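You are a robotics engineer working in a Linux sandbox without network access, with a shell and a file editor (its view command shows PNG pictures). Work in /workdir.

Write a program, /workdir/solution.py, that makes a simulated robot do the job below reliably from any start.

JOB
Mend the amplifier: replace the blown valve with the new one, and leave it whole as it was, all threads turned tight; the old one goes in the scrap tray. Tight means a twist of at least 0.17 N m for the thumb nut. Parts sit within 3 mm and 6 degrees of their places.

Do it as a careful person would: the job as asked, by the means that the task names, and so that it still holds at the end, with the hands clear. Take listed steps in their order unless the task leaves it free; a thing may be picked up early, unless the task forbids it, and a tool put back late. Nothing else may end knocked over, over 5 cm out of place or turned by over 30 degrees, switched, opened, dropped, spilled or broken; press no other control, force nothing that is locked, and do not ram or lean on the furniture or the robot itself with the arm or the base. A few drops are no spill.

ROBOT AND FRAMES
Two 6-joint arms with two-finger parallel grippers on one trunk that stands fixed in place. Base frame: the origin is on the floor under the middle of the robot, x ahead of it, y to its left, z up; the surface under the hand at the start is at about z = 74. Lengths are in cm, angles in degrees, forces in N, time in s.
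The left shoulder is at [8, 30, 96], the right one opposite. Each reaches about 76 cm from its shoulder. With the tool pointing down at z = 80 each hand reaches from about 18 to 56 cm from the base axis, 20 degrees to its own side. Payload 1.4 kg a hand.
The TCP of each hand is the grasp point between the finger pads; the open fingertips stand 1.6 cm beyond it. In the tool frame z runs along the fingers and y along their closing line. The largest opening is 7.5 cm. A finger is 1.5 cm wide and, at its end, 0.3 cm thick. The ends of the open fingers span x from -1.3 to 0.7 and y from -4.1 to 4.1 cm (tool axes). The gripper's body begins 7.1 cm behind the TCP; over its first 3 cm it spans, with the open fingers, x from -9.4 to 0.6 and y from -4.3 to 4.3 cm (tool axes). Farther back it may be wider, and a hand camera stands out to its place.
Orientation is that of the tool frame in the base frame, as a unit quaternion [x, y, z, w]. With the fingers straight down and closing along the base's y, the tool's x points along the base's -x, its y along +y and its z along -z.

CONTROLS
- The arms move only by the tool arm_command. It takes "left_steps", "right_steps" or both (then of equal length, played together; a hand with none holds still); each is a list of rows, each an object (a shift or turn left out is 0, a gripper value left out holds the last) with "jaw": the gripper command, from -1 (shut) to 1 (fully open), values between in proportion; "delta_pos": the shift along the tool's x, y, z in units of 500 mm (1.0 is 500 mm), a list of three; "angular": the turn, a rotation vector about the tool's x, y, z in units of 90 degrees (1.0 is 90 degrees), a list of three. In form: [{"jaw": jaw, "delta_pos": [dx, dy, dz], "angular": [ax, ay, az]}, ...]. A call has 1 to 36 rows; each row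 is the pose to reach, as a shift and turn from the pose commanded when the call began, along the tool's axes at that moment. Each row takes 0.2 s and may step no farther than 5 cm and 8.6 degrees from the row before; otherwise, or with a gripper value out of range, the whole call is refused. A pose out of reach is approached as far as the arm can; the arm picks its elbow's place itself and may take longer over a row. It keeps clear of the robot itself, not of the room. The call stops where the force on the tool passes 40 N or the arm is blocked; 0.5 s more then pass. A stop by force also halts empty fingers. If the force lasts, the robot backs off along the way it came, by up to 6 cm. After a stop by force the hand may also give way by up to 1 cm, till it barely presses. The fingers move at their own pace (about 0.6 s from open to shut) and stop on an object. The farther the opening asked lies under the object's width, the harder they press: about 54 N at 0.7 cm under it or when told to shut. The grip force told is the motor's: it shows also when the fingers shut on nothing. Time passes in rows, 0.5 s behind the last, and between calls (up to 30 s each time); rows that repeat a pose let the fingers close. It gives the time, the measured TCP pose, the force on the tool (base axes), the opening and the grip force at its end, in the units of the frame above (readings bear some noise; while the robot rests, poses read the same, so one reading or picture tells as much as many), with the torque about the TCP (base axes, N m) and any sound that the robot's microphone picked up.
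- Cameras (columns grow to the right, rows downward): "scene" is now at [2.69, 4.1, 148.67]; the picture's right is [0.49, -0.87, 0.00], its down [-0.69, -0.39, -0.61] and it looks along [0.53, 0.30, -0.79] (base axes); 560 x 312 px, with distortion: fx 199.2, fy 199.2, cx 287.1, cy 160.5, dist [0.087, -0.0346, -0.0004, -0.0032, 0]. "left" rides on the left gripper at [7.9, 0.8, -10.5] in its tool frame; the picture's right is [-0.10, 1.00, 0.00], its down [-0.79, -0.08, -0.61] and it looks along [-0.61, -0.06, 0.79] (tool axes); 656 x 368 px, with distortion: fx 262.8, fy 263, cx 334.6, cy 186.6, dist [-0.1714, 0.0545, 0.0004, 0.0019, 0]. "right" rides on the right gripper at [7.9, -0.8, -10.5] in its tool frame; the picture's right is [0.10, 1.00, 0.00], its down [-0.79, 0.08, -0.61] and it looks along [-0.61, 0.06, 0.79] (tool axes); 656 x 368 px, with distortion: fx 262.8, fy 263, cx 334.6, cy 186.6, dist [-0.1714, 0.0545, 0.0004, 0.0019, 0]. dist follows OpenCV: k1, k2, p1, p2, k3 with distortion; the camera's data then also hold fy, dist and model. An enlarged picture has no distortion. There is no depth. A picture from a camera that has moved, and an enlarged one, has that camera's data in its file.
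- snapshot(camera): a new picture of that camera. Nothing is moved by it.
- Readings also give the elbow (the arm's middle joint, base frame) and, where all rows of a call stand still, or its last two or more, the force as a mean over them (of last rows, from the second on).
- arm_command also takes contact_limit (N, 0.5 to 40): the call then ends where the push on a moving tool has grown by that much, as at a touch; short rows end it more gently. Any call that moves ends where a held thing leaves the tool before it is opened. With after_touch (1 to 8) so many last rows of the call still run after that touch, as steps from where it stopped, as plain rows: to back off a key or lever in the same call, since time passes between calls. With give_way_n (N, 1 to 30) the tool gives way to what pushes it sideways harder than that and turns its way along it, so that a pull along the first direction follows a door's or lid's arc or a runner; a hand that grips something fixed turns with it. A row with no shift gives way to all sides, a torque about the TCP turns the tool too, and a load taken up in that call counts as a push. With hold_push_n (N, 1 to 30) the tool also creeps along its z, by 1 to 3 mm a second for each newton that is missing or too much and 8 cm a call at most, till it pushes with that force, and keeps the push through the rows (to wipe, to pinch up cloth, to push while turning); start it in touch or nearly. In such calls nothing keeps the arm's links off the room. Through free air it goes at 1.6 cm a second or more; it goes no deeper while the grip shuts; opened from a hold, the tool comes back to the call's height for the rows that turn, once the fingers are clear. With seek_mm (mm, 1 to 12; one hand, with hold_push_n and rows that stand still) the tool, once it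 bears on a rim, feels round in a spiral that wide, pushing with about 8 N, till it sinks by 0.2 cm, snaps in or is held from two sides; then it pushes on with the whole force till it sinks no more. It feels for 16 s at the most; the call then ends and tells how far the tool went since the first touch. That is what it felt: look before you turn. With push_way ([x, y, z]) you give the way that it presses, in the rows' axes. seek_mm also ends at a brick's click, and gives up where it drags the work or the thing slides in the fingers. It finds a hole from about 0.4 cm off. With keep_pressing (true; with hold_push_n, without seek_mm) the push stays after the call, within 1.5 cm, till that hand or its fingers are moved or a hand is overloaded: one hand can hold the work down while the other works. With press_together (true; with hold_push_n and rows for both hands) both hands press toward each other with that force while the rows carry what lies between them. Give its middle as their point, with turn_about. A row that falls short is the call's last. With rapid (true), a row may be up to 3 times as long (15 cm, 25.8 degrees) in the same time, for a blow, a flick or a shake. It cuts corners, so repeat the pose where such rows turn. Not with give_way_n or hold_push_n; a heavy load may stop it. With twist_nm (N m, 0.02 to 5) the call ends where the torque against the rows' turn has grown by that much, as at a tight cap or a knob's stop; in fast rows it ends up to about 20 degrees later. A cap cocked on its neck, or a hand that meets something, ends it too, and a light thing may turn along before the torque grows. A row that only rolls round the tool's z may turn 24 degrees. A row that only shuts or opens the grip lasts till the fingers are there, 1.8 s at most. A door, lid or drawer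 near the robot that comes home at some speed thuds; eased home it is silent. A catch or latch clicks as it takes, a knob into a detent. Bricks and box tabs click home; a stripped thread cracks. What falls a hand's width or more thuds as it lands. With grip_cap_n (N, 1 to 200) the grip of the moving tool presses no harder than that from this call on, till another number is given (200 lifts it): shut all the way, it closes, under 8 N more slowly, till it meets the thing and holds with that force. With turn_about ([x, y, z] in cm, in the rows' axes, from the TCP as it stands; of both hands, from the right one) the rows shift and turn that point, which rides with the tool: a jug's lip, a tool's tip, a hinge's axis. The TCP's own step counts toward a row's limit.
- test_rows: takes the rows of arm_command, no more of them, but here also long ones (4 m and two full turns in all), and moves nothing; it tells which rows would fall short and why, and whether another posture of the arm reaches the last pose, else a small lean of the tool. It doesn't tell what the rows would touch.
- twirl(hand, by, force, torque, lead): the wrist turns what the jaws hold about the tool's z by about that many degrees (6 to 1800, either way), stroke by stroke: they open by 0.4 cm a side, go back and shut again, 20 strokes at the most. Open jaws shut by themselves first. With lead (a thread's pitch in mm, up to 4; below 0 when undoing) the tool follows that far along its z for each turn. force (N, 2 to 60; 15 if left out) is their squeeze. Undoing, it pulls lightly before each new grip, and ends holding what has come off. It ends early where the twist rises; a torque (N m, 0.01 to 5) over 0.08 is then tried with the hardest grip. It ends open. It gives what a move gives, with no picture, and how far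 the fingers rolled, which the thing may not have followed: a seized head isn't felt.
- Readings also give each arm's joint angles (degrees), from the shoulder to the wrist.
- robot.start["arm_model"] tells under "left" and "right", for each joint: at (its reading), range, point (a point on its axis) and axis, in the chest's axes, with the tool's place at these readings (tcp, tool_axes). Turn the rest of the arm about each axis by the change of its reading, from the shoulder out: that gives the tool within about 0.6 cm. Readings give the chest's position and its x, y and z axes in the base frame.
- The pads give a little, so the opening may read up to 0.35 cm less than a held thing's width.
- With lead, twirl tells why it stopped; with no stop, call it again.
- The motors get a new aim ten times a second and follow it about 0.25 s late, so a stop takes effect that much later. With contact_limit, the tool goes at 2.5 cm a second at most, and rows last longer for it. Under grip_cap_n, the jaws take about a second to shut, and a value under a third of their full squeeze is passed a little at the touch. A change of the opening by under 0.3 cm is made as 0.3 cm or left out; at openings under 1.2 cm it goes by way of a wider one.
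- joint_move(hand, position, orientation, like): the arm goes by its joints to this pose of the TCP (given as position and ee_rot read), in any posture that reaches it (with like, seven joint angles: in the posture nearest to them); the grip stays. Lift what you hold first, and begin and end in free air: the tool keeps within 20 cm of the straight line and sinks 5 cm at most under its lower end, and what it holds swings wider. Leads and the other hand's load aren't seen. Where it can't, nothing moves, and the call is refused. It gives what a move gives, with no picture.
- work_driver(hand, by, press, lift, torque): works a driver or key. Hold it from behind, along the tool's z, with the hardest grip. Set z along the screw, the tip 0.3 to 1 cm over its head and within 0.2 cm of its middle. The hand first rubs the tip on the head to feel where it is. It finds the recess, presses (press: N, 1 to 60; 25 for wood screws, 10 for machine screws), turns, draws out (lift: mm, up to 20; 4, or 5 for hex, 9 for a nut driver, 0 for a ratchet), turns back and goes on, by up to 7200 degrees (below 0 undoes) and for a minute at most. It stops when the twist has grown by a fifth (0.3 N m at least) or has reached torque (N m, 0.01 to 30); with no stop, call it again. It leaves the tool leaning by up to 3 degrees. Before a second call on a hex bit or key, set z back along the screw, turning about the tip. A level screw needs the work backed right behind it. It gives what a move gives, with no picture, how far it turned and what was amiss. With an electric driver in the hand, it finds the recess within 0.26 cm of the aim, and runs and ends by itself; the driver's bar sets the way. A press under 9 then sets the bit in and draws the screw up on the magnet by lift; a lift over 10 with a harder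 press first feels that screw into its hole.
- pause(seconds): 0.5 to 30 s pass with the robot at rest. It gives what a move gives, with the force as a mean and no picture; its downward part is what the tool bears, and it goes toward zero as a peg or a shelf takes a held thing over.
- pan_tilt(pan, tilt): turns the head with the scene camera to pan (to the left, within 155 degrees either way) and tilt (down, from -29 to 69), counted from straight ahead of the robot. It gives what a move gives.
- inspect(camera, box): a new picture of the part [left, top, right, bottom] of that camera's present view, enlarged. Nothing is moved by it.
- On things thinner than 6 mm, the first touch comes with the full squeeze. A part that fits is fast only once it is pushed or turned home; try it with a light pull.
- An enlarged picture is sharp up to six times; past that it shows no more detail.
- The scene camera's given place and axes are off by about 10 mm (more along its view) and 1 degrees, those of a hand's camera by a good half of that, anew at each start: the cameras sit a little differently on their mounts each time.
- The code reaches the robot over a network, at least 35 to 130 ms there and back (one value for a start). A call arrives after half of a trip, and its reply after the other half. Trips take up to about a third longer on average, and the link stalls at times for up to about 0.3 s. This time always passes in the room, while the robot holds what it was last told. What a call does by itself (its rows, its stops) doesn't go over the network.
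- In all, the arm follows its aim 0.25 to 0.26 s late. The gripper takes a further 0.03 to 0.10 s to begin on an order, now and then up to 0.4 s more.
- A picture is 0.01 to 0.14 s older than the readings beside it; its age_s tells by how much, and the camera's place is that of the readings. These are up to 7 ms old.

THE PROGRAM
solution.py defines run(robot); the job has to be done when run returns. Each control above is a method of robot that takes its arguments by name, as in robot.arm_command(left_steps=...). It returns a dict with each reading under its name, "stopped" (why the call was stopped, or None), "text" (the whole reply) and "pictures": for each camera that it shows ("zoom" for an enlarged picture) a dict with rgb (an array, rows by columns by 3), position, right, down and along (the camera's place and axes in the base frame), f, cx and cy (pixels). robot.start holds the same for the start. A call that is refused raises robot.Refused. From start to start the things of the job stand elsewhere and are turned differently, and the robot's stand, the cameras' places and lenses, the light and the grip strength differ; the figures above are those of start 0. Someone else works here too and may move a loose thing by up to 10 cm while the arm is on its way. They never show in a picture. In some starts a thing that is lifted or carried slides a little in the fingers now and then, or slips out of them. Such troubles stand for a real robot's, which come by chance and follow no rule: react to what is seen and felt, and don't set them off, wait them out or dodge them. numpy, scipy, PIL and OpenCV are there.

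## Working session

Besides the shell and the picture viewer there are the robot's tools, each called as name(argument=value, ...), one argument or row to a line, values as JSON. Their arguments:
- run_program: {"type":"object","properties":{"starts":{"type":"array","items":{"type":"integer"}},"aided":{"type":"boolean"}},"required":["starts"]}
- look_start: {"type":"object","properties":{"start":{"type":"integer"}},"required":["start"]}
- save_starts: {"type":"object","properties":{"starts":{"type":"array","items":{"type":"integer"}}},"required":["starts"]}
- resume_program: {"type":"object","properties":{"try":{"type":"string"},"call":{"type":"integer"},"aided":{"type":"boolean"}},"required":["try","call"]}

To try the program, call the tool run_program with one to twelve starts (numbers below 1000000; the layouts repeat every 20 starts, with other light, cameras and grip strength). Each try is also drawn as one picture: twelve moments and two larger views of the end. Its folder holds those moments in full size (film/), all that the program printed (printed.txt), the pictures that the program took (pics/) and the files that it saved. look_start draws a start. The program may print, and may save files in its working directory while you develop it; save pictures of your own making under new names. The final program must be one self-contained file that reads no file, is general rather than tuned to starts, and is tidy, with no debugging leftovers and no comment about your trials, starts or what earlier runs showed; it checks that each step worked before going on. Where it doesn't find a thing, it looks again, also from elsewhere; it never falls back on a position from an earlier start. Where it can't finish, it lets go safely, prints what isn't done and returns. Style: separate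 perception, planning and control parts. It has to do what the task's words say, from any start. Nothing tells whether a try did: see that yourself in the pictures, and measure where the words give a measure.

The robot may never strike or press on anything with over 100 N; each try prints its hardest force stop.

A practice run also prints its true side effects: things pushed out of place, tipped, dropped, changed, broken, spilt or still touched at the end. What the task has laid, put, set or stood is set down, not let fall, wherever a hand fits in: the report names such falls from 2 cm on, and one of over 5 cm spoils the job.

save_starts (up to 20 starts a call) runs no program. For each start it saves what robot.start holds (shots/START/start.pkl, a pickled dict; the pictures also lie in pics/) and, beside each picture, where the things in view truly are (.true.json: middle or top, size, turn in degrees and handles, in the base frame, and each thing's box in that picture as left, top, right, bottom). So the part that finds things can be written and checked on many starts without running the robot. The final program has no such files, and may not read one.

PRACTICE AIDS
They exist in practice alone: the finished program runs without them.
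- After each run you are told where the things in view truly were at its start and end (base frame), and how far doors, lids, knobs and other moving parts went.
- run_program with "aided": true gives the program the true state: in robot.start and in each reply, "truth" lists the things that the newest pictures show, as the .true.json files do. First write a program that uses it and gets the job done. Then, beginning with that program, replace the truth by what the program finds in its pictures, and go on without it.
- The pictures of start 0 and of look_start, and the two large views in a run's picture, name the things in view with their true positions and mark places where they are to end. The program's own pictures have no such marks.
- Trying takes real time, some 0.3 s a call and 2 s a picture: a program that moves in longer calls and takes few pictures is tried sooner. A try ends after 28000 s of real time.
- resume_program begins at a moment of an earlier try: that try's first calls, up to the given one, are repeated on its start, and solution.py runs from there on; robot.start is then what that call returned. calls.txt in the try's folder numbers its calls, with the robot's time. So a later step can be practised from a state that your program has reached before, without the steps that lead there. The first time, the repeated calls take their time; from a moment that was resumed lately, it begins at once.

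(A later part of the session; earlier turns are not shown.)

```bash
cd /workdir/dev && cat p2_fit.py p3_models.py
```

```text
# =============================================================================
# Perception: solids, pictures, and fitting the first to the second
# =============================================================================

COLOURS = {
    "black": (34, 32, 30), "slate": (55, 54, 54), "cream": (160, 148, 116),
    "brass": (135, 97, 27), "brown": (76, 48, 34), "red": (70, 16, 11),
    "steel": (132, 126, 117), "china": (175, 168, 155), "wood": (169, 130, 81),
    "blue": (46, 74, 120), "glass": (76, 71, 64), "table": (130, 128, 125),
    "knurl": (42, 28, 9), "groove": (58, 50, 42),
}


def warmth(rgb):
    """Red against blue, from -1 to 1."""
    return (rgb[..., 0] - rgb[..., 2]) / (rgb[..., 0] + rgb[..., 2] + 12)


def distance_from_faces(heights):
    """Signed distance from a solid, given the heights over its square-set faces."""
    return np.linalg.norm(np.maximum(heights, 0), axis=-1) + np.minimum(heights.max(-1), 0)


class Hull:
    """A convex solid. `weight` is the trust in its edges; at 0 it only hides things."""

    def __init__(self, corners, colour, weight=1.0, bevel=0.0, creases=True):
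        self.colour, self.weight, self.bevel, self.creases = colour, weight, bevel, creases
        self.corners = np.array(corners, float)
        hull = ConvexHull(self.corners)
        planes, self.edges = list(hull.equations), []
        for face, neighbours in enumerate(hull.neighbors):
            for other in neighbours[neighbours > face]:
                n1, n2 = hull.equations[face, :3], hull.equations[other, :3]
                if n1 @ n2 < 0.999999:
                    ends = np.intersect1d(hull.simplices[face], hull.simplices[other])
                    self.edges.append((*self.corners[ends], n1, n2))
                    core = self.corners[ends[0]] - bevel * (n1 + n2)
                    for normal in unit([n1 + n2, 5 * n1 + 2 * n2, 2 * n1 + 5 * n2]) if bevel else ():
                        planes.append(np.r_[normal, -normal @ core - bevel])
        self.planes = np.unique(np.round(planes, 7), axis=0)
        self.faces = np.unique(np.round(hull.equations, 7), axis=0)

    def outline(self, eye, step):
        """Points and tangents on the edges that face the eye, and which are creases."""
        found = []
        for a, b, n1, n2 in self.edges:
            facing = int(n1 @ (eye - a) > 0) + int(n2 @ (eye - a) > 0)
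            length = np.linalg.norm(b - a)
            if facing == 0 or (facing == 2 and not self.creases) or length < 0.5 * step:
                continue
            count = max(1, int(length / step))
            tangent = (b - a) / length
            places = self.bevel + (length - 2 * self.bevel) * (np.arange(count) + 0.5) / count
            points = a + np.outer(places, tangent)
            if self.bevel:
                out = n1 + n2 if facing == 2 else np.cross(tangent, eye - a)
                points = points + self.bevel * (unit(out * (out @ (n1 + n2))) - n1 - n2)
            found.append((points, np.tile(tangent, (count, 1)), np.full(count, facing == 2)))
        return found

    def hit(self, eye, rays):
        """Distance along each ray to the solid, or infinity."""
        height = self.planes[:, :3] @ eye + self.planes[:, 3]
        slope = rays @ self.planes[:, :3].T
        distance = -height / np.where(np.abs(slope) < 1e-9, 1e-9, slope)
        enter = np.where(slope < 0, distance, -np.inf).max(1)
        leave = np.where(slope >= 0, distance, np.inf).min(1)
        return np.where((enter < leave) & (enter > 0), enter, np.inf)

    def distance(self, points):
        return distance_from_faces(points @ self.faces[:, :3].T + self.faces[:, 3])

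    def shifted(self, offset):
        return Hull(self.corners + offset, self.colour, self.weight, self.bevel, self.creases)


class Cylinder:
    """A round solid along z."""

    def __init__(self, x, y, radius, z0, z1, colour, weight=1.0):
        self.centre, self.radius, self.z0, self.z1 = np.array([x, y], float), radius, z0, z1
        self.colour, self.weight = colour, weight
        self.corners = np.array([[x + radius * np.cos(a), y + radius * np.sin(a), z]
                                 for a in np.arange(12) * np.pi / 6 for z in (z0, z1)])

    def outline(self, eye, step):
        found = []
        away = eye[:2] - self.centre
        count = max(10, int(2 * np.pi * self.radius / step))
        angles = np.arange(count) * 2 * np.pi / count
        out = np.column_stack([np.cos(angles), np.sin(angles)])
        near = out @ away > self.radius
        for z, face_seen in ((self.z0, eye[2] < self.z0), (self.z1, eye[2] > self.z1)):
            keep = near | face_seen
            if self.z1 - self.z0 < 0.02 and not face_seen:
                continue
            points = np.column_stack([self.centre + self.radius * out, np.full(count, z)])
            tangents = np.column_stack([-out[:, 1], out[:, 0], np.zeros(count)])
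            crease = near & face_seen & (self.z1 - self.z0 >= 0.02)
            found.append((points[keep], tangents[keep], crease[keep]))
        count = int((self.z1 - self.z0) / step + 0.5)
        if count and np.linalg.norm(away) > self.radius:
            heights = self.z0 + (self.z1 - self.z0) * (np.arange(count) + 0.5) / count
            for side in (-1, 1):
                a = np.arctan2(away[1], away[0]) + side * np.arccos(self.radius / np.linalg.norm(away))
                foot = self.centre + self.radius * np.array([np.cos(a), np.sin(a)])
                found.append((np.column_stack([np.tile(foot, (count, 1)), heights]),
                              np.tile(UP, (count, 1)), np.zeros(count, bool)))
        return found

    def hit(self, eye, rays):
        away = eye[:2] - self.centre
        a = np.maximum((rays[:, :2] ** 2).sum(1), 1e-12)
        b = rays[:, :2] @ away
        square = b * b - a * (away @ away - self.radius ** 2)
        root = np.sqrt(np.maximum(square, 0))
        rise = np.where(np.abs(rays[:, 2]) < 1e-9, 1e-9, rays[:, 2])
        t0, t1 = (self.z0 - eye[2]) / rise, (self.z1 - eye[2]) / rise
        enter = np.maximum((-b - root) / a, np.minimum(t0, t1))
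        leave = np.minimum((-b + root) / a, np.maximum(t0, t1))
        return np.where((square > 0) & (enter < leave) & (enter > 0), enter, np.inf)

    def distance(self, points):
        aside = np.linalg.norm(points[..., :2] - self.centre, axis=-1) - self.radius
        return distance_from_faces(np.stack([aside, self.z0 - points[..., 2], points[..., 2] - self.z1], -1))

    def shifted(self, offset):
        return Cylinder(*(self.centre + offset[:2]), self.radius, self.z0 + offset[2], self.z1 + offset[2],
                        self.colour, self.weight)


class Balls:
    """Balls that together cover something. They hide things but have no edges."""

    colour, weight = "black", 0

    def __init__(self, centres, radii):
        self.corners, self.radii = centres, radii

    def hit(self, eye, rays):
        along = unit(rays) @ (self.corners - eye).T
        through = (((self.corners - eye) ** 2).sum(1) - along ** 2 < self.radii ** 2) & (along > 0)
        return np.where(through, along - self.radii, np.inf).min(1) / np.linalg.norm(rays, axis=1)

    def distance(self, points):
        return (cdist(points, self.corners) - self.radii).min(1)


def box(xs, ys, zs, colour, weight=1.0, bevel=0.0, creases=True):
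    return Hull(list(itertools.product(xs, ys, zs)), colour, weight, bevel, creases)


def disc(x, y, radius, z, colour, weight=1.0):
    """A round mark or the mouth of a hole in a face at height z."""
    return Cylinder(x, y, radius, z - 0.005, z + 0.005, colour, weight)


def corners_of(solids):
    return np.vstack([solid.corners for solid in solids])


def bounding_ball(solids):
    corners = corners_of(solids)
    middle = (corners.min(0) + corners.max(0)) / 2
    return middle, 1.25 * np.linalg.norm(corners - middle, axis=1).max()


def camera_pose(picture):
    """The camera's pose as the robot reports it: x right, y down, z along."""
    return frame(picture["position"], picture["along"], picture["right"])


class View:
    """A picture without distortion and the pose that its camera is believed to have."""

    def __init__(self, picture, pose=None):
        self.rgb = np.asarray(picture["rgb"], np.float32)
        self.f = float(picture["f"])
        self.centre = np.array([picture["cx"], picture["cy"]], float) - 0.5
        self.size = np.array(self.rgb.shape[1::-1])
        self.reported = camera_pose(picture)
        self.pose = self.reported if pose is None else pose
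        self._blurred = {}

    def blurred(self, sigma):
        if sigma not in self._blurred:
            self._blurred[sigma] = cv2.GaussianBlur(self.rgb, (0, 0), sigma)
        return self._blurred[sigma]

    def project(self, points):
        """Pixels and depths of base-frame points."""
        local = apply(inverse(self.pose), points)
        depth = local[..., 2]
        return self.centre + self.f * local[..., :2] / np.maximum(depth, 0.1)[..., None], depth

    def rays(self, pixels):
        """Base-frame directions through pixels, each of depth 1."""
        flat = (np.asarray(pixels, float) - self.centre) / self.f
        return np.concatenate([flat, np.ones_like(flat[..., :1])], -1) @ self.pose[:3, :3].T

    def on_plane(self, pixels, height):
        """Where the rays through pixels meet a level plane."""
        rays, eye = self.rays(pixels), self.pose[:3, 3]
        return eye + rays * ((height - eye[2]) / np.minimum(rays[..., 2:], -1e-3))

    def contains(self, pixels, margin=0):
        return ((pixels >= margin) & (pixels <= self.size - 1 - margin)).all(-1)

    def colours(self, pixels, sigma=0.7):
        """Colours at a two-dimensional array of pixels."""
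        pixels = pixels.astype(np.float32)
        return cv2.remap(self.blurred(sigma), pixels[..., 0], pixels[..., 1], cv2.INTER_LINEAR,
                         borderMode=cv2.BORDER_REPLICATE)

    def cast(self, pixels, bodies):
        """Depth and colour name of what the (pose, solids) pairs show at pixels."""
        rays = self.rays(pixels)
        depth, names = np.full(len(rays), np.inf), np.full(len(rays), "table", dtype=object)
        for pose, solids in bodies:
            eye, local = apply(inverse(pose), self.pose[:3, 3]), rays @ pose[:3, :3]
            middle, radius = bounding_ball(solids)
            near = np.flatnonzero(np.linalg.norm(np.cross(unit(local), middle - eye), axis=1) < radius)
            for solid in solids if len(near) else ():
                distance = solid.hit(eye, local[near])
                nearer = distance < depth[near]
                depth[near[nearer]], names[near[nearer]] = distance[nearer], solid.colour
        return depth, names


class Edges:
    """The edges that a body should show in a view, and those found near them."""

    PEAKS = 4

    def __init__(self, view, pose, solids, others, spacing):
        self.view = view
        eye = apply(inverse(pose), view.pose[:3, 3])
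        points, tangents, weights = [np.zeros((0, 3))], [np.zeros((0, 3))], [np.zeros(0)]
        owners, creases = [], [np.zeros(0, bool)]
        for solid in solids:
            step = spacing * np.linalg.norm(solid.corners.mean(0) - eye) / view.f
            for p, t, crease in solid.outline(eye, step) if solid.weight else ():
                points.append(p)
                tangents.append(t)
                creases.append(crease)
                weights.append(solid.weight * np.where(crease, 0.4, 1.0))
                owners += [solid] * len(p)
        points, tangents, weights, creases = map(np.concatenate, (points, tangents, weights, creases))
        pixels, depth = view.project(apply(pose, points))
        along = view.project(apply(pose, points + 0.01 * tangents))[0] - pixels
        normals = unit(along[:, ::-1] * [1, -1])
        keep = np.flatnonzero((depth > 2) & view.contains(pixels, 3))
        bodies = [(pose, solids)] + list(others)
        sides = [view.cast(pixels[keep] + s * 1.3 * normals[keep], bodies) for s in (-1, 1)]
        (depth0, names0), (depth1, names1) = sides
        slack = 0.15 + 5 * depth[keep] / view.f
        seen = view.cast(pixels[keep], bodies)[0] > depth[keep] - 0.04 - 0.15 * slack
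        own = np.array([owners[i].colour for i in keep], dtype=object)
        seen &= ((names0 == own) | (depth0 > depth[keep] - slack))
        seen &= ((names1 == own) | (depth1 > depth[keep] - slack))
        seen &= (names0 == own) | (names1 == own)
        flush = np.maximum(depth0, depth1) < depth[keep] + slack
        seen &= (names0 != names1) | creases[keep] | ~flush
        keep = keep[seen]
        before, after = (np.array([COLOURS[n] for n in names[seen]], float).reshape(-1, 3)
                         for names in (names0, names1))
        self.points, self.pixels, self.normals = points[keep], pixels[keep], normals[keep]
        self.owners = [owners[i] for i in keep]
        self.own_side = np.where((names1 == own)[seen], 1, -1)
        self.own_warmth = warmth(np.where(self.own_side[:, None] > 0, after, before))
        self.signed = np.abs(np.log(after / before)).max(1, initial=0) > 0.8
        self.contrast = unit(after - before)
        self.weights = weights[keep] * np.where((after == before).all(1) & ~creases[keep], 0.5, 1.0)
        to_camera = inverse(view.pose) @ pose
        local = apply(to_camera, self.points)
        pull = np.column_stack([self.normals, -(self.normals * local[:, :2]).sum(1) / local[:, 2]])
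        pull = view.f * pull / local[:, 2:] @ to_camera[:3, :3]
        self.jacobian = np.hstack([pull, np.cross(self.points, pull)])

    def search(self, reach, step):
        """Find the likeliest colour steps within `reach` pixels across each edge."""
        count = int(np.ceil(reach / step)) + 2
        offsets = np.arange(-count, count + 1) * step
        lines = self.pixels[:, None] + offsets[None, :, None] * self.normals[:, None]
        along = (self.normals[:, ::-1] * [1, -1])[:, None]
        sigma = round(0.6 * step, 1)
        colours = sum(self.view.colours(lines + k * step * along, sigma) for k in (-2, -1, 0, 1, 2)) / 5
        slope = colours[:, 2:] - colours[:, :-2]
        strength = np.where(self.signed[:, None], np.einsum("nkc,nc->nk", slope, self.contrast),
                            np.linalg.norm(slope, axis=2))
        strength = strength * self.view.contains(lines[:, 1:-1], 1)
        left, middle, right = strength[:, :-2], strength[:, 1:-1], strength[:, 2:]
        relative = np.maximum(middle, 0) / (colours[:, 2:-2].mean(2) + 30)
        quality = np.where((middle > left) & (middle >= right), relative ** 2 / (relative ** 2 + 0.04), 0)
        tint = warmth(np.where(self.own_side[:, None, None] > 0, colours[:, 4:], colours[:, :-4]))
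        quality *= 0.25 + 0.75 * np.exp(-0.5 * ((tint - self.own_warmth[:, None] - 0.03) / 0.22) ** 4)
        fine = 0.5 * (left - right) / np.minimum(left - 2 * middle + right, -1e-6)
        best = np.argsort(-quality, axis=1)[:, :self.PEAKS]
        places = offsets[2:-2] + step * np.clip(fine, -0.5, 0.5)
        self.places = np.take_along_axis(places, best, 1)
        self.quality = np.take_along_axis(quality, best, 1)


class Fit:
    """A body's fitted pose, its base-frame covariance, and how well pictures bear it out."""

    def __init__(self, pose, covariance=None, support=0.0, amount=0.0, score=-np.inf):
        self.pose, self.covariance = pose, covariance
        self.support, self.amount, self.score = support, amount, score


class EdgeMatch:
    """The linearised problem of laying predicted edges on found ones."""

    FLOOR = 0.12
    SHARED = 0.15

    def __init__(self, edges, scales, prior, offset):
        self.jacobian = np.vstack([e.jacobian / s for e, s in zip(edges, scales)])
        self.places = np.vstack([e.places / s for e, s in zip(edges, scales)])
        self.quality = np.vstack([e.quality for e in edges])
        self.weights = np.concatenate([e.weights for e in edges])
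        self.prior, self.stiffness, self.offset = prior, np.linalg.inv(prior), offset

    def match(self, twist, sigma):
        miss = self.places - (self.jacobian @ twist)[:, None]
        return self.quality * np.exp(-0.5 * (miss / sigma) ** 2)

    def score(self, twist):
        total = twist + self.offset
        seen = self.weights @ np.log((self.FLOOR + self.match(twist, 1.0).max(1)) / (self.FLOOR + 0.2))
        return self.SHARED * seen - 0.5 * total @ self.stiffness @ total

    def refine(self, twist, sigmas):
        for sigma in sigmas:
            match = self.match(twist, sigma) ** 1.5
            share = match / (self.FLOOR + match.sum(1, keepdims=True))
            weighted = self.jacobian.T * (self.SHARED * self.weights / min(sigma, 0.6) ** 2)
            self.information = (weighted * share.sum(1)) @ self.jacobian
            twist = np.linalg.solve(self.information + self.stiffness,
                                    weighted @ (share * self.places).sum(1) - self.stiffness @ self.offset)
        return twist

    def result(self, pose, twist):
        amount = self.weights @ (self.match(twist, 1.2).max(1) > 0.15)
        posterior = adjoint(pose) @ np.linalg.inv(self.information + self.stiffness) @ adjoint(pose).T
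        return Fit(pose, posterior, amount / self.weights.sum(), amount, self.score(twist))

    def distinct(self, twists, count):
        chosen = []
        for twist in twists:
            if all(np.abs(self.jacobian @ (twist - other)).mean() > 1.2 for other in chosen):
                chosen.append(twist)
            if len(chosen) == count:
                break
        return chosen

    def candidates(self, count=3000):
        """A few different twists that score well, the best first."""
        random = np.random.default_rng(0)
        draws = random.standard_normal((count, 6)) @ np.linalg.cholesky(self.prior).T - self.offset
        draws[0] = 0
        grid = np.arange(-40, 41)
        near = self.quality[:, :, None] * np.exp(-0.5 * ((self.places[:, :, None] - grid) / 2.0) ** 2)
        table = (np.log(self.FLOOR + near.max(1)) * self.weights[:, None]).astype(np.float32)
        moves = (draws @ self.jacobian.T).astype(np.float32)
        scores = table[np.arange(len(table)), np.clip(np.rint(moves), -40, 40).astype(int) + 40].sum(1)
        guesses = self.distinct(draws[np.argsort(-scores)[:400]], 14)
        refined = [self.refine(guess, (3, 2.5, 2, 2, 1.5, 1.2, 1)) for guess in guesses]
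        return self.distinct(sorted(refined, key=self.score, reverse=True), 4)


def fit_body(views, pose, solids, covariance, others=(), spacing=6, enough=0.85):
    """Move a body from `pose`, within a base-frame covariance, onto its edges in the views."""
    prior = adjoint(inverse(pose)) @ covariance @ adjoint(inverse(pose)).T + 1e-10 * np.eye(6)

    def pose_problem(current, limit):
        edges = [Edges(view, current, solids, others, spacing * (1 if limit < 10 else 1.4)) for view in views]
        edges = [e for e in edges if len(e.points) >= 6]
        if not edges:
            return None, 0
        reaches = [3 * np.sqrt(np.percentile(((e.jacobian @ prior) * e.jacobian).sum(1), 80)) + 3
                   for e in edges]
        reaches = [max(4.0, min(r, limit * r / max(reaches))) for r in reaches]
        scales = [max(1.0, r / 24) for r in reaches]
        for e, reach, scale in zip(edges, reaches, scales):
            e.search(reach, scale)
        return EdgeMatch(edges, scales, prior, to_twist(inverse(pose) @ current)), max(reaches)

    def settle(current, reach):
        for _ in range(7):
            problem, reach = pose_problem(current, reach / 2.2)
            if problem is None:
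                return Fit(pose)
            if reach > 4:
                schedules = ((5, 4, 3, 2.5, 2, 1.5, 1.2, 1, 1), (2, 1.5, 1.2, 1, 1), (1, 1, 1))
            else:
                schedules = ((1.5, 1.2, 1, 0.8, 0.8, 0.8),)
            twist = max((problem.refine(np.zeros(6), s) for s in schedules), key=problem.score)
            current = current @ from_twist(twist)
            if reach <= 4 and np.abs(problem.jacobian @ twist).mean() < 0.3:
                break
        return problem.result(current, twist)

    best = Fit(pose)
    first, first_reach = pose_problem(pose, np.inf)
    for guess in first.candidates() if first else ():
        fit = settle(pose @ from_twist(guess), first_reach)
        if fit.score > best.score:
            best = fit
        if best.support >= enough:
            break
    return best


# =============================================================================
# Perception: shapes of the parts. The amplifier's frame stands on the table under
# the middle socket, x along the row of valves, y toward the back.
# =============================================================================

TABLE = 74.0
DECK, SOCKET_TOP = 5.4, 6.85
STUD_X, STUD_TOP = 6.8, 17.3
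NUT_RADIUS, NUT_HEIGHT = 1.23, 1.3
CAGE_HEIGHT, HANDLE_HEIGHT = 10.6, 2.0
SHIELD_RADIUS, SHIELD_HEIGHT = 2.05, 8.8
BAR_HEIGHT = 0.8

CHASSIS = [
    box((-12, 12), (-4.02, 11.57), (0.56, DECK), "cream", 1, 0.3),
    box((-10.18, -3.02), (6.4, 9.16), (DECK, 11), "slate"),
    box((3.82, 9.8), (6.4, 9.16), (DECK, 11), "slate"),
    box((-9.45, -3.75), (4.8, 10.6), (6.1, 10.18), "slate", 0.6, 0.5),
    box((4.6, 9.12), (4.8, 10.6), (6.1, 10.18), "slate", 0.6, 0.5),
    Cylinder(0.3, 7.77, 1.37, DECK, 10.6, "steel", 0.5),
    Cylinder(0, 0, 1.63, DECK, SOCKET_TOP, "china", 0.5),
    disc(0, 0, 1.05, SOCKET_TOP, "groove"),
    disc(0, 0, 0.7, SOCKET_TOP + 0.01, "china"),
] + [solid for side in (-1, 1) for solid in (
    Cylinder(side * STUD_X, 0, 0.295, DECK, STUD_TOP - 0.1, "steel"),
    Cylinder(side * 4.2, 0, 1.1, DECK, 6.7, "china", 0.3),
    Cylinder(side * 4.2, 0, 0.9, 6.7, 11.1, "glass", 0))]


def cage_solids():
    x, y, half = 8.23, 2.68, 0.14
    solids = [box((-8.5, 8.5), (-2.8, 2.8), (10.33, CAGE_HEIGHT), "slate"),
              box((-2.39, 2.39), (-0.7, 0.7), (10.3, CAGE_HEIGHT + HANDLE_HEIGHT), "brown", 1, 0.15)]

    def strip(x0, x1, y0, y1, heights, weight):
        solids.append(box((x0 - half, x1 + half), (y0 - half, y1 + half), heights, "black", weight, creases=False))

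    for side in (-1, 1):
        for place in np.linspace(-x, x, 8):
            strip(place, place, side * y, side * y, (0.6, 9.6), 0.4)
        for place in (-1.0, 1.0):
            strip(side * x, side * x, place, place, (0.6, 9.6), 0.4)
        for heights in ((0, 0.6), (9.6, 10.33)):
            strip(-x, x, side * y, side * y, heights, 0.7)
            strip(side * x, side * x, 2 * half - y, y - 2 * half, heights, 0.7)
    return solids


CAGE = cage_solids()
CAGE_BULK = [box((-8.5, 8.5), (-2.8, 2.8), (0, CAGE_HEIGHT), "slate"), CAGE[1]]
NUT = [Cylinder(0, 0, NUT_RADIUS, 0, NUT_HEIGHT - 0.01, "knurl", 0.3), disc(0, 0, NUT_RADIUS, NUT_HEIGHT, "brass", 2)]
SHIELD = [Cylinder(0, 0, SHIELD_RADIUS, 0, SHIELD_HEIGHT, "red"), disc(0, 0, 1.09, SHIELD_HEIGHT, "groove")]
BAR = [box((-7.59, 7.59), (-0.89, 0.89), (0, BAR_HEIGHT), "brown")] + [
    disc(x, 0, 0.4, BAR_HEIGHT, "groove") for x in (-STUD_X, STUD_X)]


def valve_solids(base_colour):
    return [Cylinder(0, 0, 0.98, 0.15, 1.35, "slate", 0.15),
            Cylinder(0, 0, 1.6, 1.35, 2.83, base_colour, 1.5),
            Cylinder(0, 0, 1.4, 2.83, 6.7, "glass", 0.6),
            Cylinder(0, 0, 1.1, 6.7, 7.8, "glass", 0)]


TRAY_FLOOR = 0.4
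TRAY = [box((-6.1, 6.1), (-4.6, 4.6), (0, TRAY_FLOOR), "blue", 0.2)] + [solid for side in (-1, 1) for solid in (
    box((-6.5, 6.5), (side * 4.6, side * 5), (0, 3), "blue"), box((side * 6.1, side * 6.5), (-4.6, 4.6), (0, 3), "blue"))]
STAND = [box((-5.2, 5.2), (-2.5, 2.5), (0, 1.8), "wood", 1, 0.15)] + [disc(x, 0, 1.05, 1.8, "groove") for x in (-2.7, 2.7)]

CAMERA_MOUNT = {hand: frame((7.92, 0.76 * side, -10.5), (-0.6087, -0.0597 * side, 0.7912), (-0.0975 * side, 0.9952, 0))
                for hand, side in SIDE.items()}


def finger_solids(opening):
    """The gripper in its tool frame. Each section is (front x, back x, z, pad, thickness)."""
    solids = [box((-9.4, 0.7), (-opening / 2 - 3.3, opening / 2 + 3.3), (-10, -4.99), "black", 0)]
    for side in (-1, 1):
        def corners(*points):
            return [(x, side * (opening / 2 - 0.04 + y), z) for x, y, z in points]
        tip = corners((0.72, 0, 1.37), (-0.48, 0, 1.55), (0.72, 0.216, 1.37), (-0.48, 0.216, 1.55))
        knee = corners((0.676, 0.068, -0.97), (-2.75, 0.068, -0.97), (0.676, 0.645, -0.97), (-2.75, 0.3, -0.97))
        root = corners((0.536, 0.433, -5), (-6.42, 0.433, -5), (0.536, 2.463, -5), (-6.42, 0.5, -5))
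        solids += [Hull(tip + knee, "black", creases=False), Hull(knee + root, "black", creases=False)]
    return solids


TRUNK = [box((-10, 14), (-38, 38), (70, 92), "black", 0)]


def balls(xs, ys, zs, radius):
    """Rows of x, y, z and radius for a lattice of balls."""
    return np.column_stack(combinations(xs, ys, zs, radius))


def cover(solids):
    """A lattice of balls that fills the box around some solids."""
    corners = corners_of(solids)
    low, high = corners.min(0), corners.max(0)
    radius = min(2.1, (high - low).min() / 2)
    counts = np.ceil((high - low - 2 * radius) / (1.5 * radius) - 0.01).astype(int) + 1
    return balls(*map(np.linspace, low + radius, high - radius, counts), 1.2 * radius)


def finger_balls(opening):
    sections = ((1.2, -0.35, 0.33), (0.5, -0.9, 0.4), (-0.3, -1.6, 0.5), (-1.3, -2.5, 0.7),
                (-2.7, -3.6, 0.95), (-4.3, -5.0, 1.25), (-6.0, -7.0, 1.8))
    return np.vstack([balls(np.linspace(back, 0.7 - 0.9 * radius, 3), side * (opening / 2 + radius - 0.2), z, radius)
                      for z, back, radius in sections for side in (-1, 1)])


LINK_BALLS = {
    1: balls(0, 0, (14, 20, 26), 4.5),
    2: balls(-6, 0, (1, 6, 11, 16, 20), 3.8),
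    3: np.vstack([balls(0, 0, 0, 4.3), balls(-3, 0, 3, 3.8)]),
    4: np.vstack([balls((-4.5, -7.5), 0, 0.5, 3.8), balls(-6.5, 0, -3, 3.3)]),
    6: np.vstack([balls((-7.8, -4.4, -1), (-3, 0, 3), -8.6, 2.0), balls(-4.4, 0, (-11.5, -14.5, -17.5), 3.4),
                  balls(-8, 0, -11.5, 2.0), balls((0, 2, 4, 6), 0, -11.2, 1.0), balls(8.5, 0, -11.3, 2.2)])}


def arm_balls(hand, joints, opening, load=np.zeros((0, 4))):
    """Centres and radii of balls that cover an arm, and a load given in its tool frame."""
    frames = arm_frames(hand, joints)
    groups = [(6, finger_balls(opening)), *LINK_BALLS.items(), (6, load)]
    return (np.concatenate([apply(frames[link], rows[:, :3]) for link, rows in groups], -2),
            np.concatenate([rows[:, 3] for _, rows in groups]))
```

```bash
cd /workdir/dev && cat p2b_search.py p4_calib.py p6_world.py
```

```text
# =============================================================================
# Perception: finding things on the table by their colours
# =============================================================================

def table_grid(centre, half, cell, height=TABLE):
    steps = np.arange(-round(half / cell), round(half / cell) + 1) * cell
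    return np.stack(np.broadcast_arrays(centre[0] + steps[:, None], centre[1] + steps, height), -1)


def shade_and_tint(rgb, table_colour):
    """Brightness and hue of colours, measured against the table's."""
    ratio = np.asarray(rgb, float) / table_colour
    mean = ratio.mean(-1, keepdims=True)
    return np.log(mean[..., 0] + 0.1), (ratio - mean) / (mean + 0.15)


def likeness(shade, tint, name):
    own_shade, own_tint = shade_and_tint(COLOURS[name], COLOURS["table"])
    strength = np.linalg.norm(own_tint)
    spread_shade, spread_tint = 0.2 + 0.25 * strength + 0.06 * abs(own_shade), 0.09 + 0.22 * strength
    square = ((shade - own_shade) / spread_shade) ** 2 + ((tint - own_tint) ** 2).sum(-1) / spread_tint ** 2
    return np.exp(-0.5 * square)


def table_colour_in(view, points):
    """The commonest grey that the view shows at these base-frame points."""
    pixels, depth = view.project(points)
    rgb = view.colours(pixels[None], 1.5)[0][view.contains(pixels) & (depth > 2)]
    rgb = rgb[(np.abs(warmth(rgb)) < 0.3) & (rgb.mean(1) > 45)]
    if len(rgb) < 20:
        return None
    shade, tint = shade_and_tint(rgb[::len(rgb) // 600 + 1], np.median(rgb, axis=0))
    traits = np.column_stack([shade / 0.12, tint / 0.025])
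    near = np.linalg.norm(traits[:, None] - traits, axis=2) < 1
    return rgb[::len(rgb) // 600 + 1][near[near.sum(1).argmax()]].mean(0)


def search(view, table_colour, solids, attitudes, centre, radius, others=(), count=3):
    """The likeliest (score, pose) pairs for a body that rests within `radius` of `centre`."""
    corners = apply(attitudes, corners_of(solids))
    extent, height = np.linalg.norm(corners[..., :2], axis=-1).max(), corners[..., 2].max() / 2
    cell = extent / 13
    half = extent + 1.2 * height + 3 * cell
    places = table_grid(centre, radius, cell)
    pattern = view.project(table_grid(centre, half, cell, TABLE + height))[0]
    ground = table_grid(centre, cell * (len(places) // 2 + len(pattern) // 2), cell, TABLE + height)
    pixels, depth = view.project(ground)
    hidden = view.cast(pixels.reshape(-1, 2), others)[0].reshape(depth.shape) < depth + 2 * height
    known = view.contains(pixels) & (depth > 2) & ~hidden
    blur = round(max(0.5, 0.35 * cell * view.f / max(np.median(depth), 2)), 1)
    shade, tint = shade_and_tint(view.colours(pixels, blur), table_colour)
    bare = likeness(shade, tint, "table")
    evidence = {solid.colour: known * (likeness(shade, tint, solid.colour) - 0.5 * bare)
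                for solid in solids if solid.weight}
    evidence["table"] = known * (bare - 0.5)
    scores = []
    for attitude in attitudes:
        names = view.cast(pattern.reshape(-1, 2), [(shift(*centre[:2], TABLE) @ attitude, solids)])[1]
        names = names.reshape(pattern.shape[:2])
        masks = {name: names == name for name in evidence}
        masks["table"] = ndimage.binary_dilation(names != "table", iterations=3) & masks["table"]
        weights = {name: np.sqrt(mask.sum()) for name, mask in masks.items()}
        scores.append(sum(cv2.matchTemplate(evidence[name].astype(np.float32), mask.astype(np.float32), cv2.TM_CCORR)
                          / max(weights[name], 1) for name, mask in masks.items()) / sum(weights.values()))
    scores, found = np.array(scores), []
    for _ in range(count):
        best, row, column = np.unravel_index(scores.argmax(), scores.shape)
        found.append((scores[best, row, column], shift(places[row, column]) @ attitudes[best]))
        alike = np.einsum("nij,ij->n", attitudes[:, :3, :3], attitudes[best, :3, :3]) > 2
        scores[alike[:, None, None] & (np.linalg.norm(places - places[row, column], axis=-1) < extent / 2)] = -1
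    return found


def scan(view, table_colour, solids, attitudes, others, count):
    """Like `search`, over all of the work area that the view shows."""
    pitch = 0.4 * (view.pose[2, 3] - TABLE)
    centres = table_grid((47, 0), 70, pitch).reshape(-1, 3) + [pitch / 2, pitch / 2, 0]
    pixels, depth = view.project(centres)
    centres = centres[view.contains(pixels, -30) & (depth > 2) & (np.abs(centres[:, :2] - (50, 0)) < (45, 68)).all(1)]
    rough = [hit for centre in centres
             for hit in search(view, table_colour, solids, attitudes, centre, 0.55 * pitch, others, 2)]
    found = []
    for _, guess in sorted(rough, key=lambda hit: -hit[0])[:2 * count]:
        score, pose = search(view, table_colour, solids, attitudes, guess[:3, 3], 4, others, 1)[0]
        if all((np.array(gap(pose, other)) > (2.5, 40)).any() for _, other in found):
            found.append((score, pose))
    return sorted(found, key=lambda hit: -hit[0])[:count]


class TableMap:
    """Where the table is bare, and how high unknown things on it can be."""

    CELL, HIGHEST = 0.5, 30

    def __init__(self):
        self.points = table_grid((50, 0), 80, self.CELL)[70:270]
        self.bare = np.zeros(self.points.shape[:2], bool)
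        self.tops = np.zeros(self.bare.shape)
        self.bound = np.full(self.bare.shape, float(self.HIGHEST))
        self.distances = np.full((*self.bare.shape, self.HIGHEST + 6), 99.0)

    def lookup(self, values, points, outside):
        """The values of the cells under base-frame points."""
        index = np.rint((points[..., :2] - self.points[0, 0, :2]) / self.CELL).astype(int)
        inside = ((index >= 0) & (index < self.bare.shape)).all(-1)
        index = np.where(inside[..., None], index, 0)
        if values.ndim == 3:
            layer = np.clip(np.rint(points[..., 2] - TABLE), 0, values.shape[2] - 1).astype(int)
            return np.where(inside, values[index[..., 0], index[..., 1], layer], outside)
        return np.where(inside, values[index[..., 0], index[..., 1]], outside)

    def update(self, view, table_colour, things, hands):
        """Take in a view that shows the (pose, solids) pairs of known things and of the hands."""
        pixels, depth = view.project(self.points)
        seen = view.contains(pixels, 2) & (depth > 2) & (np.linalg.norm(self.points - view.pose[:3, 3], axis=-1) < 130)
        known, own = np.zeros_like(seen), np.zeros_like(seen)
        known[seen] = view.cast(pixels[seen], things)[0] < np.inf
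        own[seen] = view.cast(pixels[seen], hands)[0] < np.inf
        blur = round(max(0.7, 0.45 * self.CELL * view.f / np.median(depth[seen])), 1)
        shade, tint = shade_and_tint(view.colours(pixels, blur), table_colour)
        traits = np.dstack([shade, 3 * tint])
        rough = np.linalg.norm(ndimage.morphological_gradient(traits, (3, 3, 1)), axis=-1)
        plain = seen & ~known & ~own & (rough < 0.085) & (np.linalg.norm(tint, axis=-1) < 0.07)
        patches, count = ndimage.label(ndimage.binary_opening(plain, np.ones((3, 3))))
        halo, bare = ndimage.binary_dilation(known, iterations=8), np.zeros_like(seen)
        for patch in (patches == label for label in np.unique(patches[halo | self.bare]) if label):
            if patch.sum() > 60 and np.linalg.norm(np.median(tint[patch], axis=0)) < 0.03:
                bare |= patch
        bare = ndimage.binary_dilation(bare, np.ones((3, 3)))
        explained = bare | ndimage.binary_dilation(known, iterations=5) | ndimage.binary_dilation(own, iterations=6)
        standing = ndimage.binary_opening(seen & ~explained, np.ones((3, 3)))
        self.bare |= bare
        eye = view.pose[:3, 3]
        for height in np.arange(0, min(self.HIGHEST, 0.7 * (eye[2] - TABLE))):
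            behind = eye + (self.points + height * UP - eye) * (eye[2] - TABLE) / (eye[2] - TABLE - height)
            self.bound[self.lookup(bare, behind, False) & (self.bound > height)] = height
            standing &= ~self.lookup(explained, behind, False)
            self.tops[standing & (self.tops <= height)] = height + 1
        extent = np.zeros(self.bare.shape, np.uint8)
        if self.bare.any():
            cv2.fillConvexPoly(extent, cv2.convexHull(np.argwhere(self.bare)[:, ::-1].astype(np.int32)), 1)
        self.heights = np.minimum(self.bound, self.tops) * ndimage.binary_erosion(extent, iterations=4)
        empty = self.heights[..., None] <= np.arange(self.distances.shape[2])
        if not empty.all():
            self.distances = ndimage.distance_transform_edt(empty, (self.CELL, self.CELL, 1))

    def distance(self, points):
        """How far base-frame points are from unknown things."""
        return self.lookup(self.distances, points, 99.0)


# =============================================================================
# Perception: what the readings get wrong, learned from pictures of the amplifier
# =============================================================================

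class Calibration:
    """A Kalman filter over the arms' and the head camera's errors and the amplifier's place.

    Each arm has fixed joint offsets, joint slack that changes as it moves, and a small
    shift of its base. The hand cameras' mounts are measured against the fingers.
    """

    OFFSET = {"left": slice(0, 6), "right": slice(15, 21)}
    SLACK = {"left": slice(6, 12), "right": slice(21, 27)}
    BASE = {"left": slice(12, 15), "right": slice(27, 30)}
    HEAD, AMPLIFIER, SIZE = slice(30, 36), slice(36, 40), 40
    SLACK_SIGMA = np.radians([0.12, 0.15, 0.15, 0.25, 0.25, 0.25])

    def __init__(self):
        sigma = np.zeros(self.SIZE)
        for hand in HANDS:
            sigma[self.OFFSET[hand]] = np.radians([1.0, 1.3, 1.3, 2.2, 2.2, 2.2])
            sigma[self.SLACK[hand]] = self.SLACK_SIGMA
            sigma[self.BASE[hand]] = 0.35
        sigma[self.HEAD] = np.r_[0.6, 0.6, 1.2, np.radians([0.7] * 3)]
        self.state, self.covariance = np.zeros(self.SIZE), np.diag(sigma ** 2)
        self.mount = dict(CAMERA_MOUNT)
        self.amplifier = None

    @property
    def pose(self):
        """The frame that the amplifier's parts ride with."""
        return self.amplifier

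    def place_amplifier(self, pose, distance=2.0, angle=4.0):
        self.amplifier = level(pose, TABLE)
        self.covariance[self.AMPLIFIER, :] = self.covariance[:, self.AMPLIFIER] = 0
        self.loosen_amplifier(distance, angle, 0.15)

    def loosen_amplifier(self, distance, angle, height=0.0):
        sigma = np.array([distance, distance, height, np.radians(angle)])
        self.covariance[self.AMPLIFIER, self.AMPLIFIER] += np.diag(sigma ** 2)

    def arm_moved(self, hand, travel):
        """The slack is forgotten as the joints turn by `travel` degrees."""
        slack, kept = self.SLACK[hand], np.exp(-0.1 - np.abs(travel) / 15)
        self.state[slack] *= kept
        self.covariance[slack, :] *= kept[:, None]
        self.covariance[:, slack] *= kept
        self.covariance[slack, slack] += np.diag((1 - kept ** 2) * self.SLACK_SIGMA ** 2)

    def joint_errors(self, hand):
        return np.degrees(self.state[self.OFFSET[hand]] + self.state[self.SLACK[hand]])

    def true_tool(self, hand, read, joints):
        true = arm_frames(hand, joints + self.joint_errors(hand))[-1]
        return shift(self.state[self.BASE[hand]]) @ true @ inverse(arm_frames(hand, joints)[-1]) @ read

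    def joints_for(self, hand, tool):
        """What the joints read when the tool truly stands at this pose."""
        return solve_arm(hand, shift(-self.state[self.BASE[hand]]) @ tool)[0] - self.joint_errors(hand)

    def margin(self, hand, tool):
        """Degrees to the nearest joint limit; a nearly stretched arm counts as near a limit."""
        joints, stretch = solve_arm(hand, shift(-self.state[self.BASE[hand]]) @ tool)
        return np.min([limit_margin(joints), limit_margin(joints - self.joint_errors(hand)), 8 * stretch], axis=0)

    def true_camera(self, camera, reported, joints):
        if camera == "scene":
            return reported @ from_twist(self.state[self.HEAD])
        return self.true_tool(camera, reported @ inverse(CAMERA_MOUNT[camera]), joints) @ self.mount[camera]

    def camera_jacobian(self, view):
        jacobian = np.zeros((6, self.SIZE))
        if view.camera == "scene":
            jacobian[:, self.HEAD] = adjoint(view.pose)
        else:
            twists = joint_twists(view.camera, view.joints + self.joint_errors(view.camera))
            jacobian[:, self.OFFSET[view.camera]] = jacobian[:, self.SLACK[view.camera]] = twists
            jacobian[:3, self.BASE[view.camera]] = np.eye(3)
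        return jacobian

    def amplifier_jacobian(self, view):
        """How the amplifier seems to move, for this view, with each error."""
        jacobian = -self.camera_jacobian(view)
        jacobian[:, self.AMPLIFIER] = adjoint(self.amplifier)[:, [0, 1, 2, 5]]
        return jacobian

    def camera_doubt(self, view):
        jacobian = self.camera_jacobian(view)
        return jacobian @ self.covariance @ jacobian.T + spread(view.pose, 0.02, 0.1)

    def amplifier_doubt(self, view):
        jacobian = self.amplifier_jacobian(view)
        return jacobian @ self.covariance @ jacobian.T + spread(view.pose, 0.02, 0.1)

    def surprise(self, view, fit):
        """The amplifier's seen displacement, its noise, and their ratio."""
        seen = adjoint(self.amplifier) @ to_twist(inverse(self.amplifier) @ fit.pose)
        noise = fit.covariance + spread(fit.pose @ shift(0, 0, 10), 0.015, 0.1)
        return seen, noise, np.sqrt(seen @ np.linalg.solve(self.amplifier_doubt(view) + noise, seen))

    def learn(self, view, fit):
        seen, noise, _ = self.surprise(view, fit)
        jacobian = self.amplifier_jacobian(view)
        gain = self.covariance @ jacobian.T @ np.linalg.inv(jacobian @ self.covariance @ jacobian.T + noise)
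        self.state += gain @ seen
        keep = np.eye(self.SIZE) - gain @ jacobian
        self.covariance = keep @ self.covariance @ keep.T + gain @ noise @ gain.T
        *moved, turned = self.state[self.AMPLIFIER]
        self.amplifier = self.amplifier @ shift(moved) @ turn_z(np.degrees(turned))
        self.state[self.AMPLIFIER] = 0


# =============================================================================
# Perception: the things of the job and where they are
# =============================================================================

PINCH = np.array([-0.1, 0.0, 0.9])


def standing(period):
    """The ways to stand for a thing that looks the same after turning by `period`."""
    return turn_z(np.arange(0, period, 15.0))


def lying(middle, height, tilt):
    """The ways to lie for a round thing, with its middle over the origin."""
    return standing(360) @ shift(0, 0, height) @ turn_y(tilt) @ shift(0, 0, -middle)


class Thing:
    """A thing of the job. It stands at `offset` from its carrier, or else in the base frame.

    `seat` is its place on the amplifier, `grasp` the number of its latest grasp, and `bias`
    the error, in the tool's frame, of its fit when it is in a hand.
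    """

    def __init__(self, name, solids, attitudes, seat=None, bulk=None):
        self.name, self.solids, self.attitudes, self.seat = name, solids, attitudes, seat
        self.bulk, self.balls = bulk or solids, cover(solids)
        self.known, self.carrier, self.offset = False, None, None
        self.grasp, self.bias = None, np.eye(4)

    @property
    def pose(self):
        return self.offset if self.carrier is None else self.carrier.pose @ self.offset

    def middle(self, pose=None):
        return apply(self.pose if pose is None else pose, bounding_ball(self.solids)[0])

    def put(self, pose, carrier=None):
        self.known, self.carrier = True, carrier
        self.offset = pose if carrier is None else inverse(carrier.pose) @ pose

    def lose(self):
        self.put(self.pose)
        self.known = False


class World:
    """What is believed about the table, and how pictures correct it."""

    def __init__(self, calibration, arms):
        self.calibration, self.arms, self.table = calibration, arms, TableMap()
        valve_seat, valve_attitudes = shift(0, 0, DECK + 0.1), lying(4, 1.5, 92)
        self.chassis = Thing("amplifier", CHASSIS, standing(360))
        self.nuts = [Thing("thumb nut", NUT, standing(1), shift(x, 0, DECK + CAGE_HEIGHT)) for x in (-STUD_X, STUD_X)]
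        self.cage = Thing("guard cage", CAGE, standing(180), shift(0, 0, DECK), CAGE_BULK)
        self.bar = Thing("keeper bar", BAR, standing(180), shift(0, 0, DECK + SHIELD_HEIGHT))
        self.shield = Thing("valve shield", SHIELD, standing(1), shift(0, 0, DECK))
        self.old_valve = Thing("blown valve", valve_solids("brown"), valve_attitudes, valve_seat)
        self.new_valve = Thing("new valve", valve_solids("black"), valve_attitudes, valve_seat)
        self.tray = Thing("scrap tray", TRAY, standing(180))
        self.stand = Thing("valve stand", STAND, standing(180))
        self.covers = [*self.nuts, self.cage, self.bar, self.shield]
        self.things = [self.chassis, *self.covers, self.old_valve, self.new_valve, self.tray, self.stand]
        self.chassis.carrier, self.chassis.offset = calibration, np.eye(4)
        for part in (*self.covers, self.old_valve):
            part.carrier, part.offset = self.chassis, part.seat

    def load(self, arm):
        return next((thing for thing in self.things if thing.carrier is arm), None)

    def fitted(self, part):
        return part.carrier is self.chassis

    def present(self):
        return [thing for thing in self.things if (self.chassis if self.fitted(thing) else thing).known]

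    def shape(self, thing):
        """A thing's solids with those of the parts fitted to it."""
        return thing.solids + [solid.shifted(part.offset[:3, 3])
                               for part in self.things if part.carrier is thing for solid in part.solids]

    def arm_body(self, arm):
        return np.eye(4), [Balls(*arm_balls(arm.hand, arm.true_joints, arm.opening))]

    def own_bodies(self, view):
        """The robot as a view shows it."""
        return [(np.eye(4), TRUNK)] + [(arm.pose, finger_solids(arm.opening)) if hand == view.camera
                                       else self.arm_body(arm) for hand, arm in self.arms.items()]

    def surroundings(self, view, thing):
        return self.own_bodies(view) + [(other.pose, other.solids) for other in self.present()
                                        if other is not thing and other.carrier is not thing]

    def table_colour(self, view):
        points = self.table.points[self.table.bare] if self.table.bare.any() else table_grid((50, 0), 26, 1)
        colour = table_colour_in(view, points.reshape(-1, 3)[:30000])
        return np.array(COLOURS["table"], float) if colour is None else colour

    def map_table(self, view):
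        colour, self.table = self.table_colour(view), TableMap()
        resting = [(thing.pose, thing.solids) for thing in self.present()]
        self.table.update(view, colour, resting, self.own_bodies(view))

    def fit_fingers(self, view, before=None):
        """Fit the fingers in their own camera's view, going on from an earlier fit."""
        view.pose = CAMERA_MOUNT[view.camera]
        pose, doubt = np.eye(4), spread(view.pose, (0.4, 0.4, 0.7), 0.4)
        if before:
            pose, doubt = before.pose, 2 * before.covariance + 0.003 * doubt
        return fit_body([view], pose, finger_solids(self.arms[view.camera].opening), doubt, spacing=4)

    def observe_amplifier(self, view):
        """Learn from a picture of the amplifier. Returns the fit if it is good enough."""
        calibration = self.calibration
        calibration.loosen_amplifier(0.02, 0.05)
        doubt = 2 * calibration.amplifier_doubt(view) + spread(view.pose, 0.1, 0.3)
        fit = fit_body([view], calibration.amplifier, self.shape(self.chassis), doubt,
                       self.surroundings(view, self.chassis))
        if fit.support < 0.6 or fit.amount < 40 or calibration.surprise(view, fit)[2] > 7:
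            return None
        calibration.learn(view, fit)
        view.pose = calibration.true_camera(view.camera, view.reported, view.joints)
        return fit

    def fit_resting(self, view, thing, guess, distance, angle):
        """Fit a thing that may have slid and turned on the table by about so much."""
        freedom = spread(shift(thing.middle(guess)), (distance, distance, 0.05), (0.3, 0.3, angle))
        return fit_body([view], guess, self.shape(thing), self.calibration.camera_doubt(view) + freedom,
                        self.surroundings(view, thing), spacing=5)

    def fit_gripped(self, view, thing, distance, angle):
        """Fit a thing that may have slid and swung between the fingers by about so much."""
        tool = self.arms[view.camera].pose
        freedom = spread(tool @ shift(PINCH), (distance, 0.04, distance), (0.4, angle, 0.4))
        bias = tool @ thing.bias @ inverse(tool)
        fit = fit_body([view], bias @ thing.pose, thing.solids, freedom, self.surroundings(view, thing), spacing=5)
        fit.pose = inverse(bias) @ fit.pose
        return fit

    def fit_seated(self, view, part):
        """Fit a part that should be sitting on its seat."""
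        pose = self.chassis.pose @ part.seat
        freedom = spread(shift(part.middle(pose)), (0.12, 0.12, 0.5), (1.5, 1.5, 1.5))
        return fit_body([view], pose, part.solids, freedom, self.surroundings(view, part), spacing=5)

    def tray_is_filled(self, view):
        """Whether something covers a part of the tray's floor."""
        x, y = combinations(np.linspace(-5.5, 5.5, 34), np.linspace(-4, 4, 25))
        pixels, depth = view.project(apply(self.tray.pose, np.column_stack([x, y, 0 * x + TRAY_FLOOR])))
        seen = view.contains(pixels) & (view.cast(pixels, self.own_bodies(view))[0] > depth)
        return (warmth(view.colours(pixels[None])[0][seen]) > -0.08).sum() > 20

    def guesses(self, view, thing):
        """Where in a view a lost thing may be, the likeliest first."""
        found = scan(view, self.table_colour(view), self.shape(thing), thing.attitudes,
                     self.surroundings(view, thing), 4)
        if thing is not self.chassis and thing.offset is not None:
            found.sort(key=lambda hit: 0.003 * np.linalg.norm(thing.middle(hit[1]) - thing.middle()) - hit[0])
        return [pose for score, pose in found if score > 0.12]

    def recognise(self, view, thing, near, radius):
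        """The fit of a thing that a view shows within `radius` of a point, if it does."""
        score, guess = search(view, self.table_colour(view), self.shape(thing), thing.attitudes, near, radius,
                              self.surroundings(view, thing), 1)[0]
        fit = self.fit_resting(view, thing, guess, 0.8, 8) if score > 0.17 else None
        return fit if fit and fit.support > 0.6 else None
```

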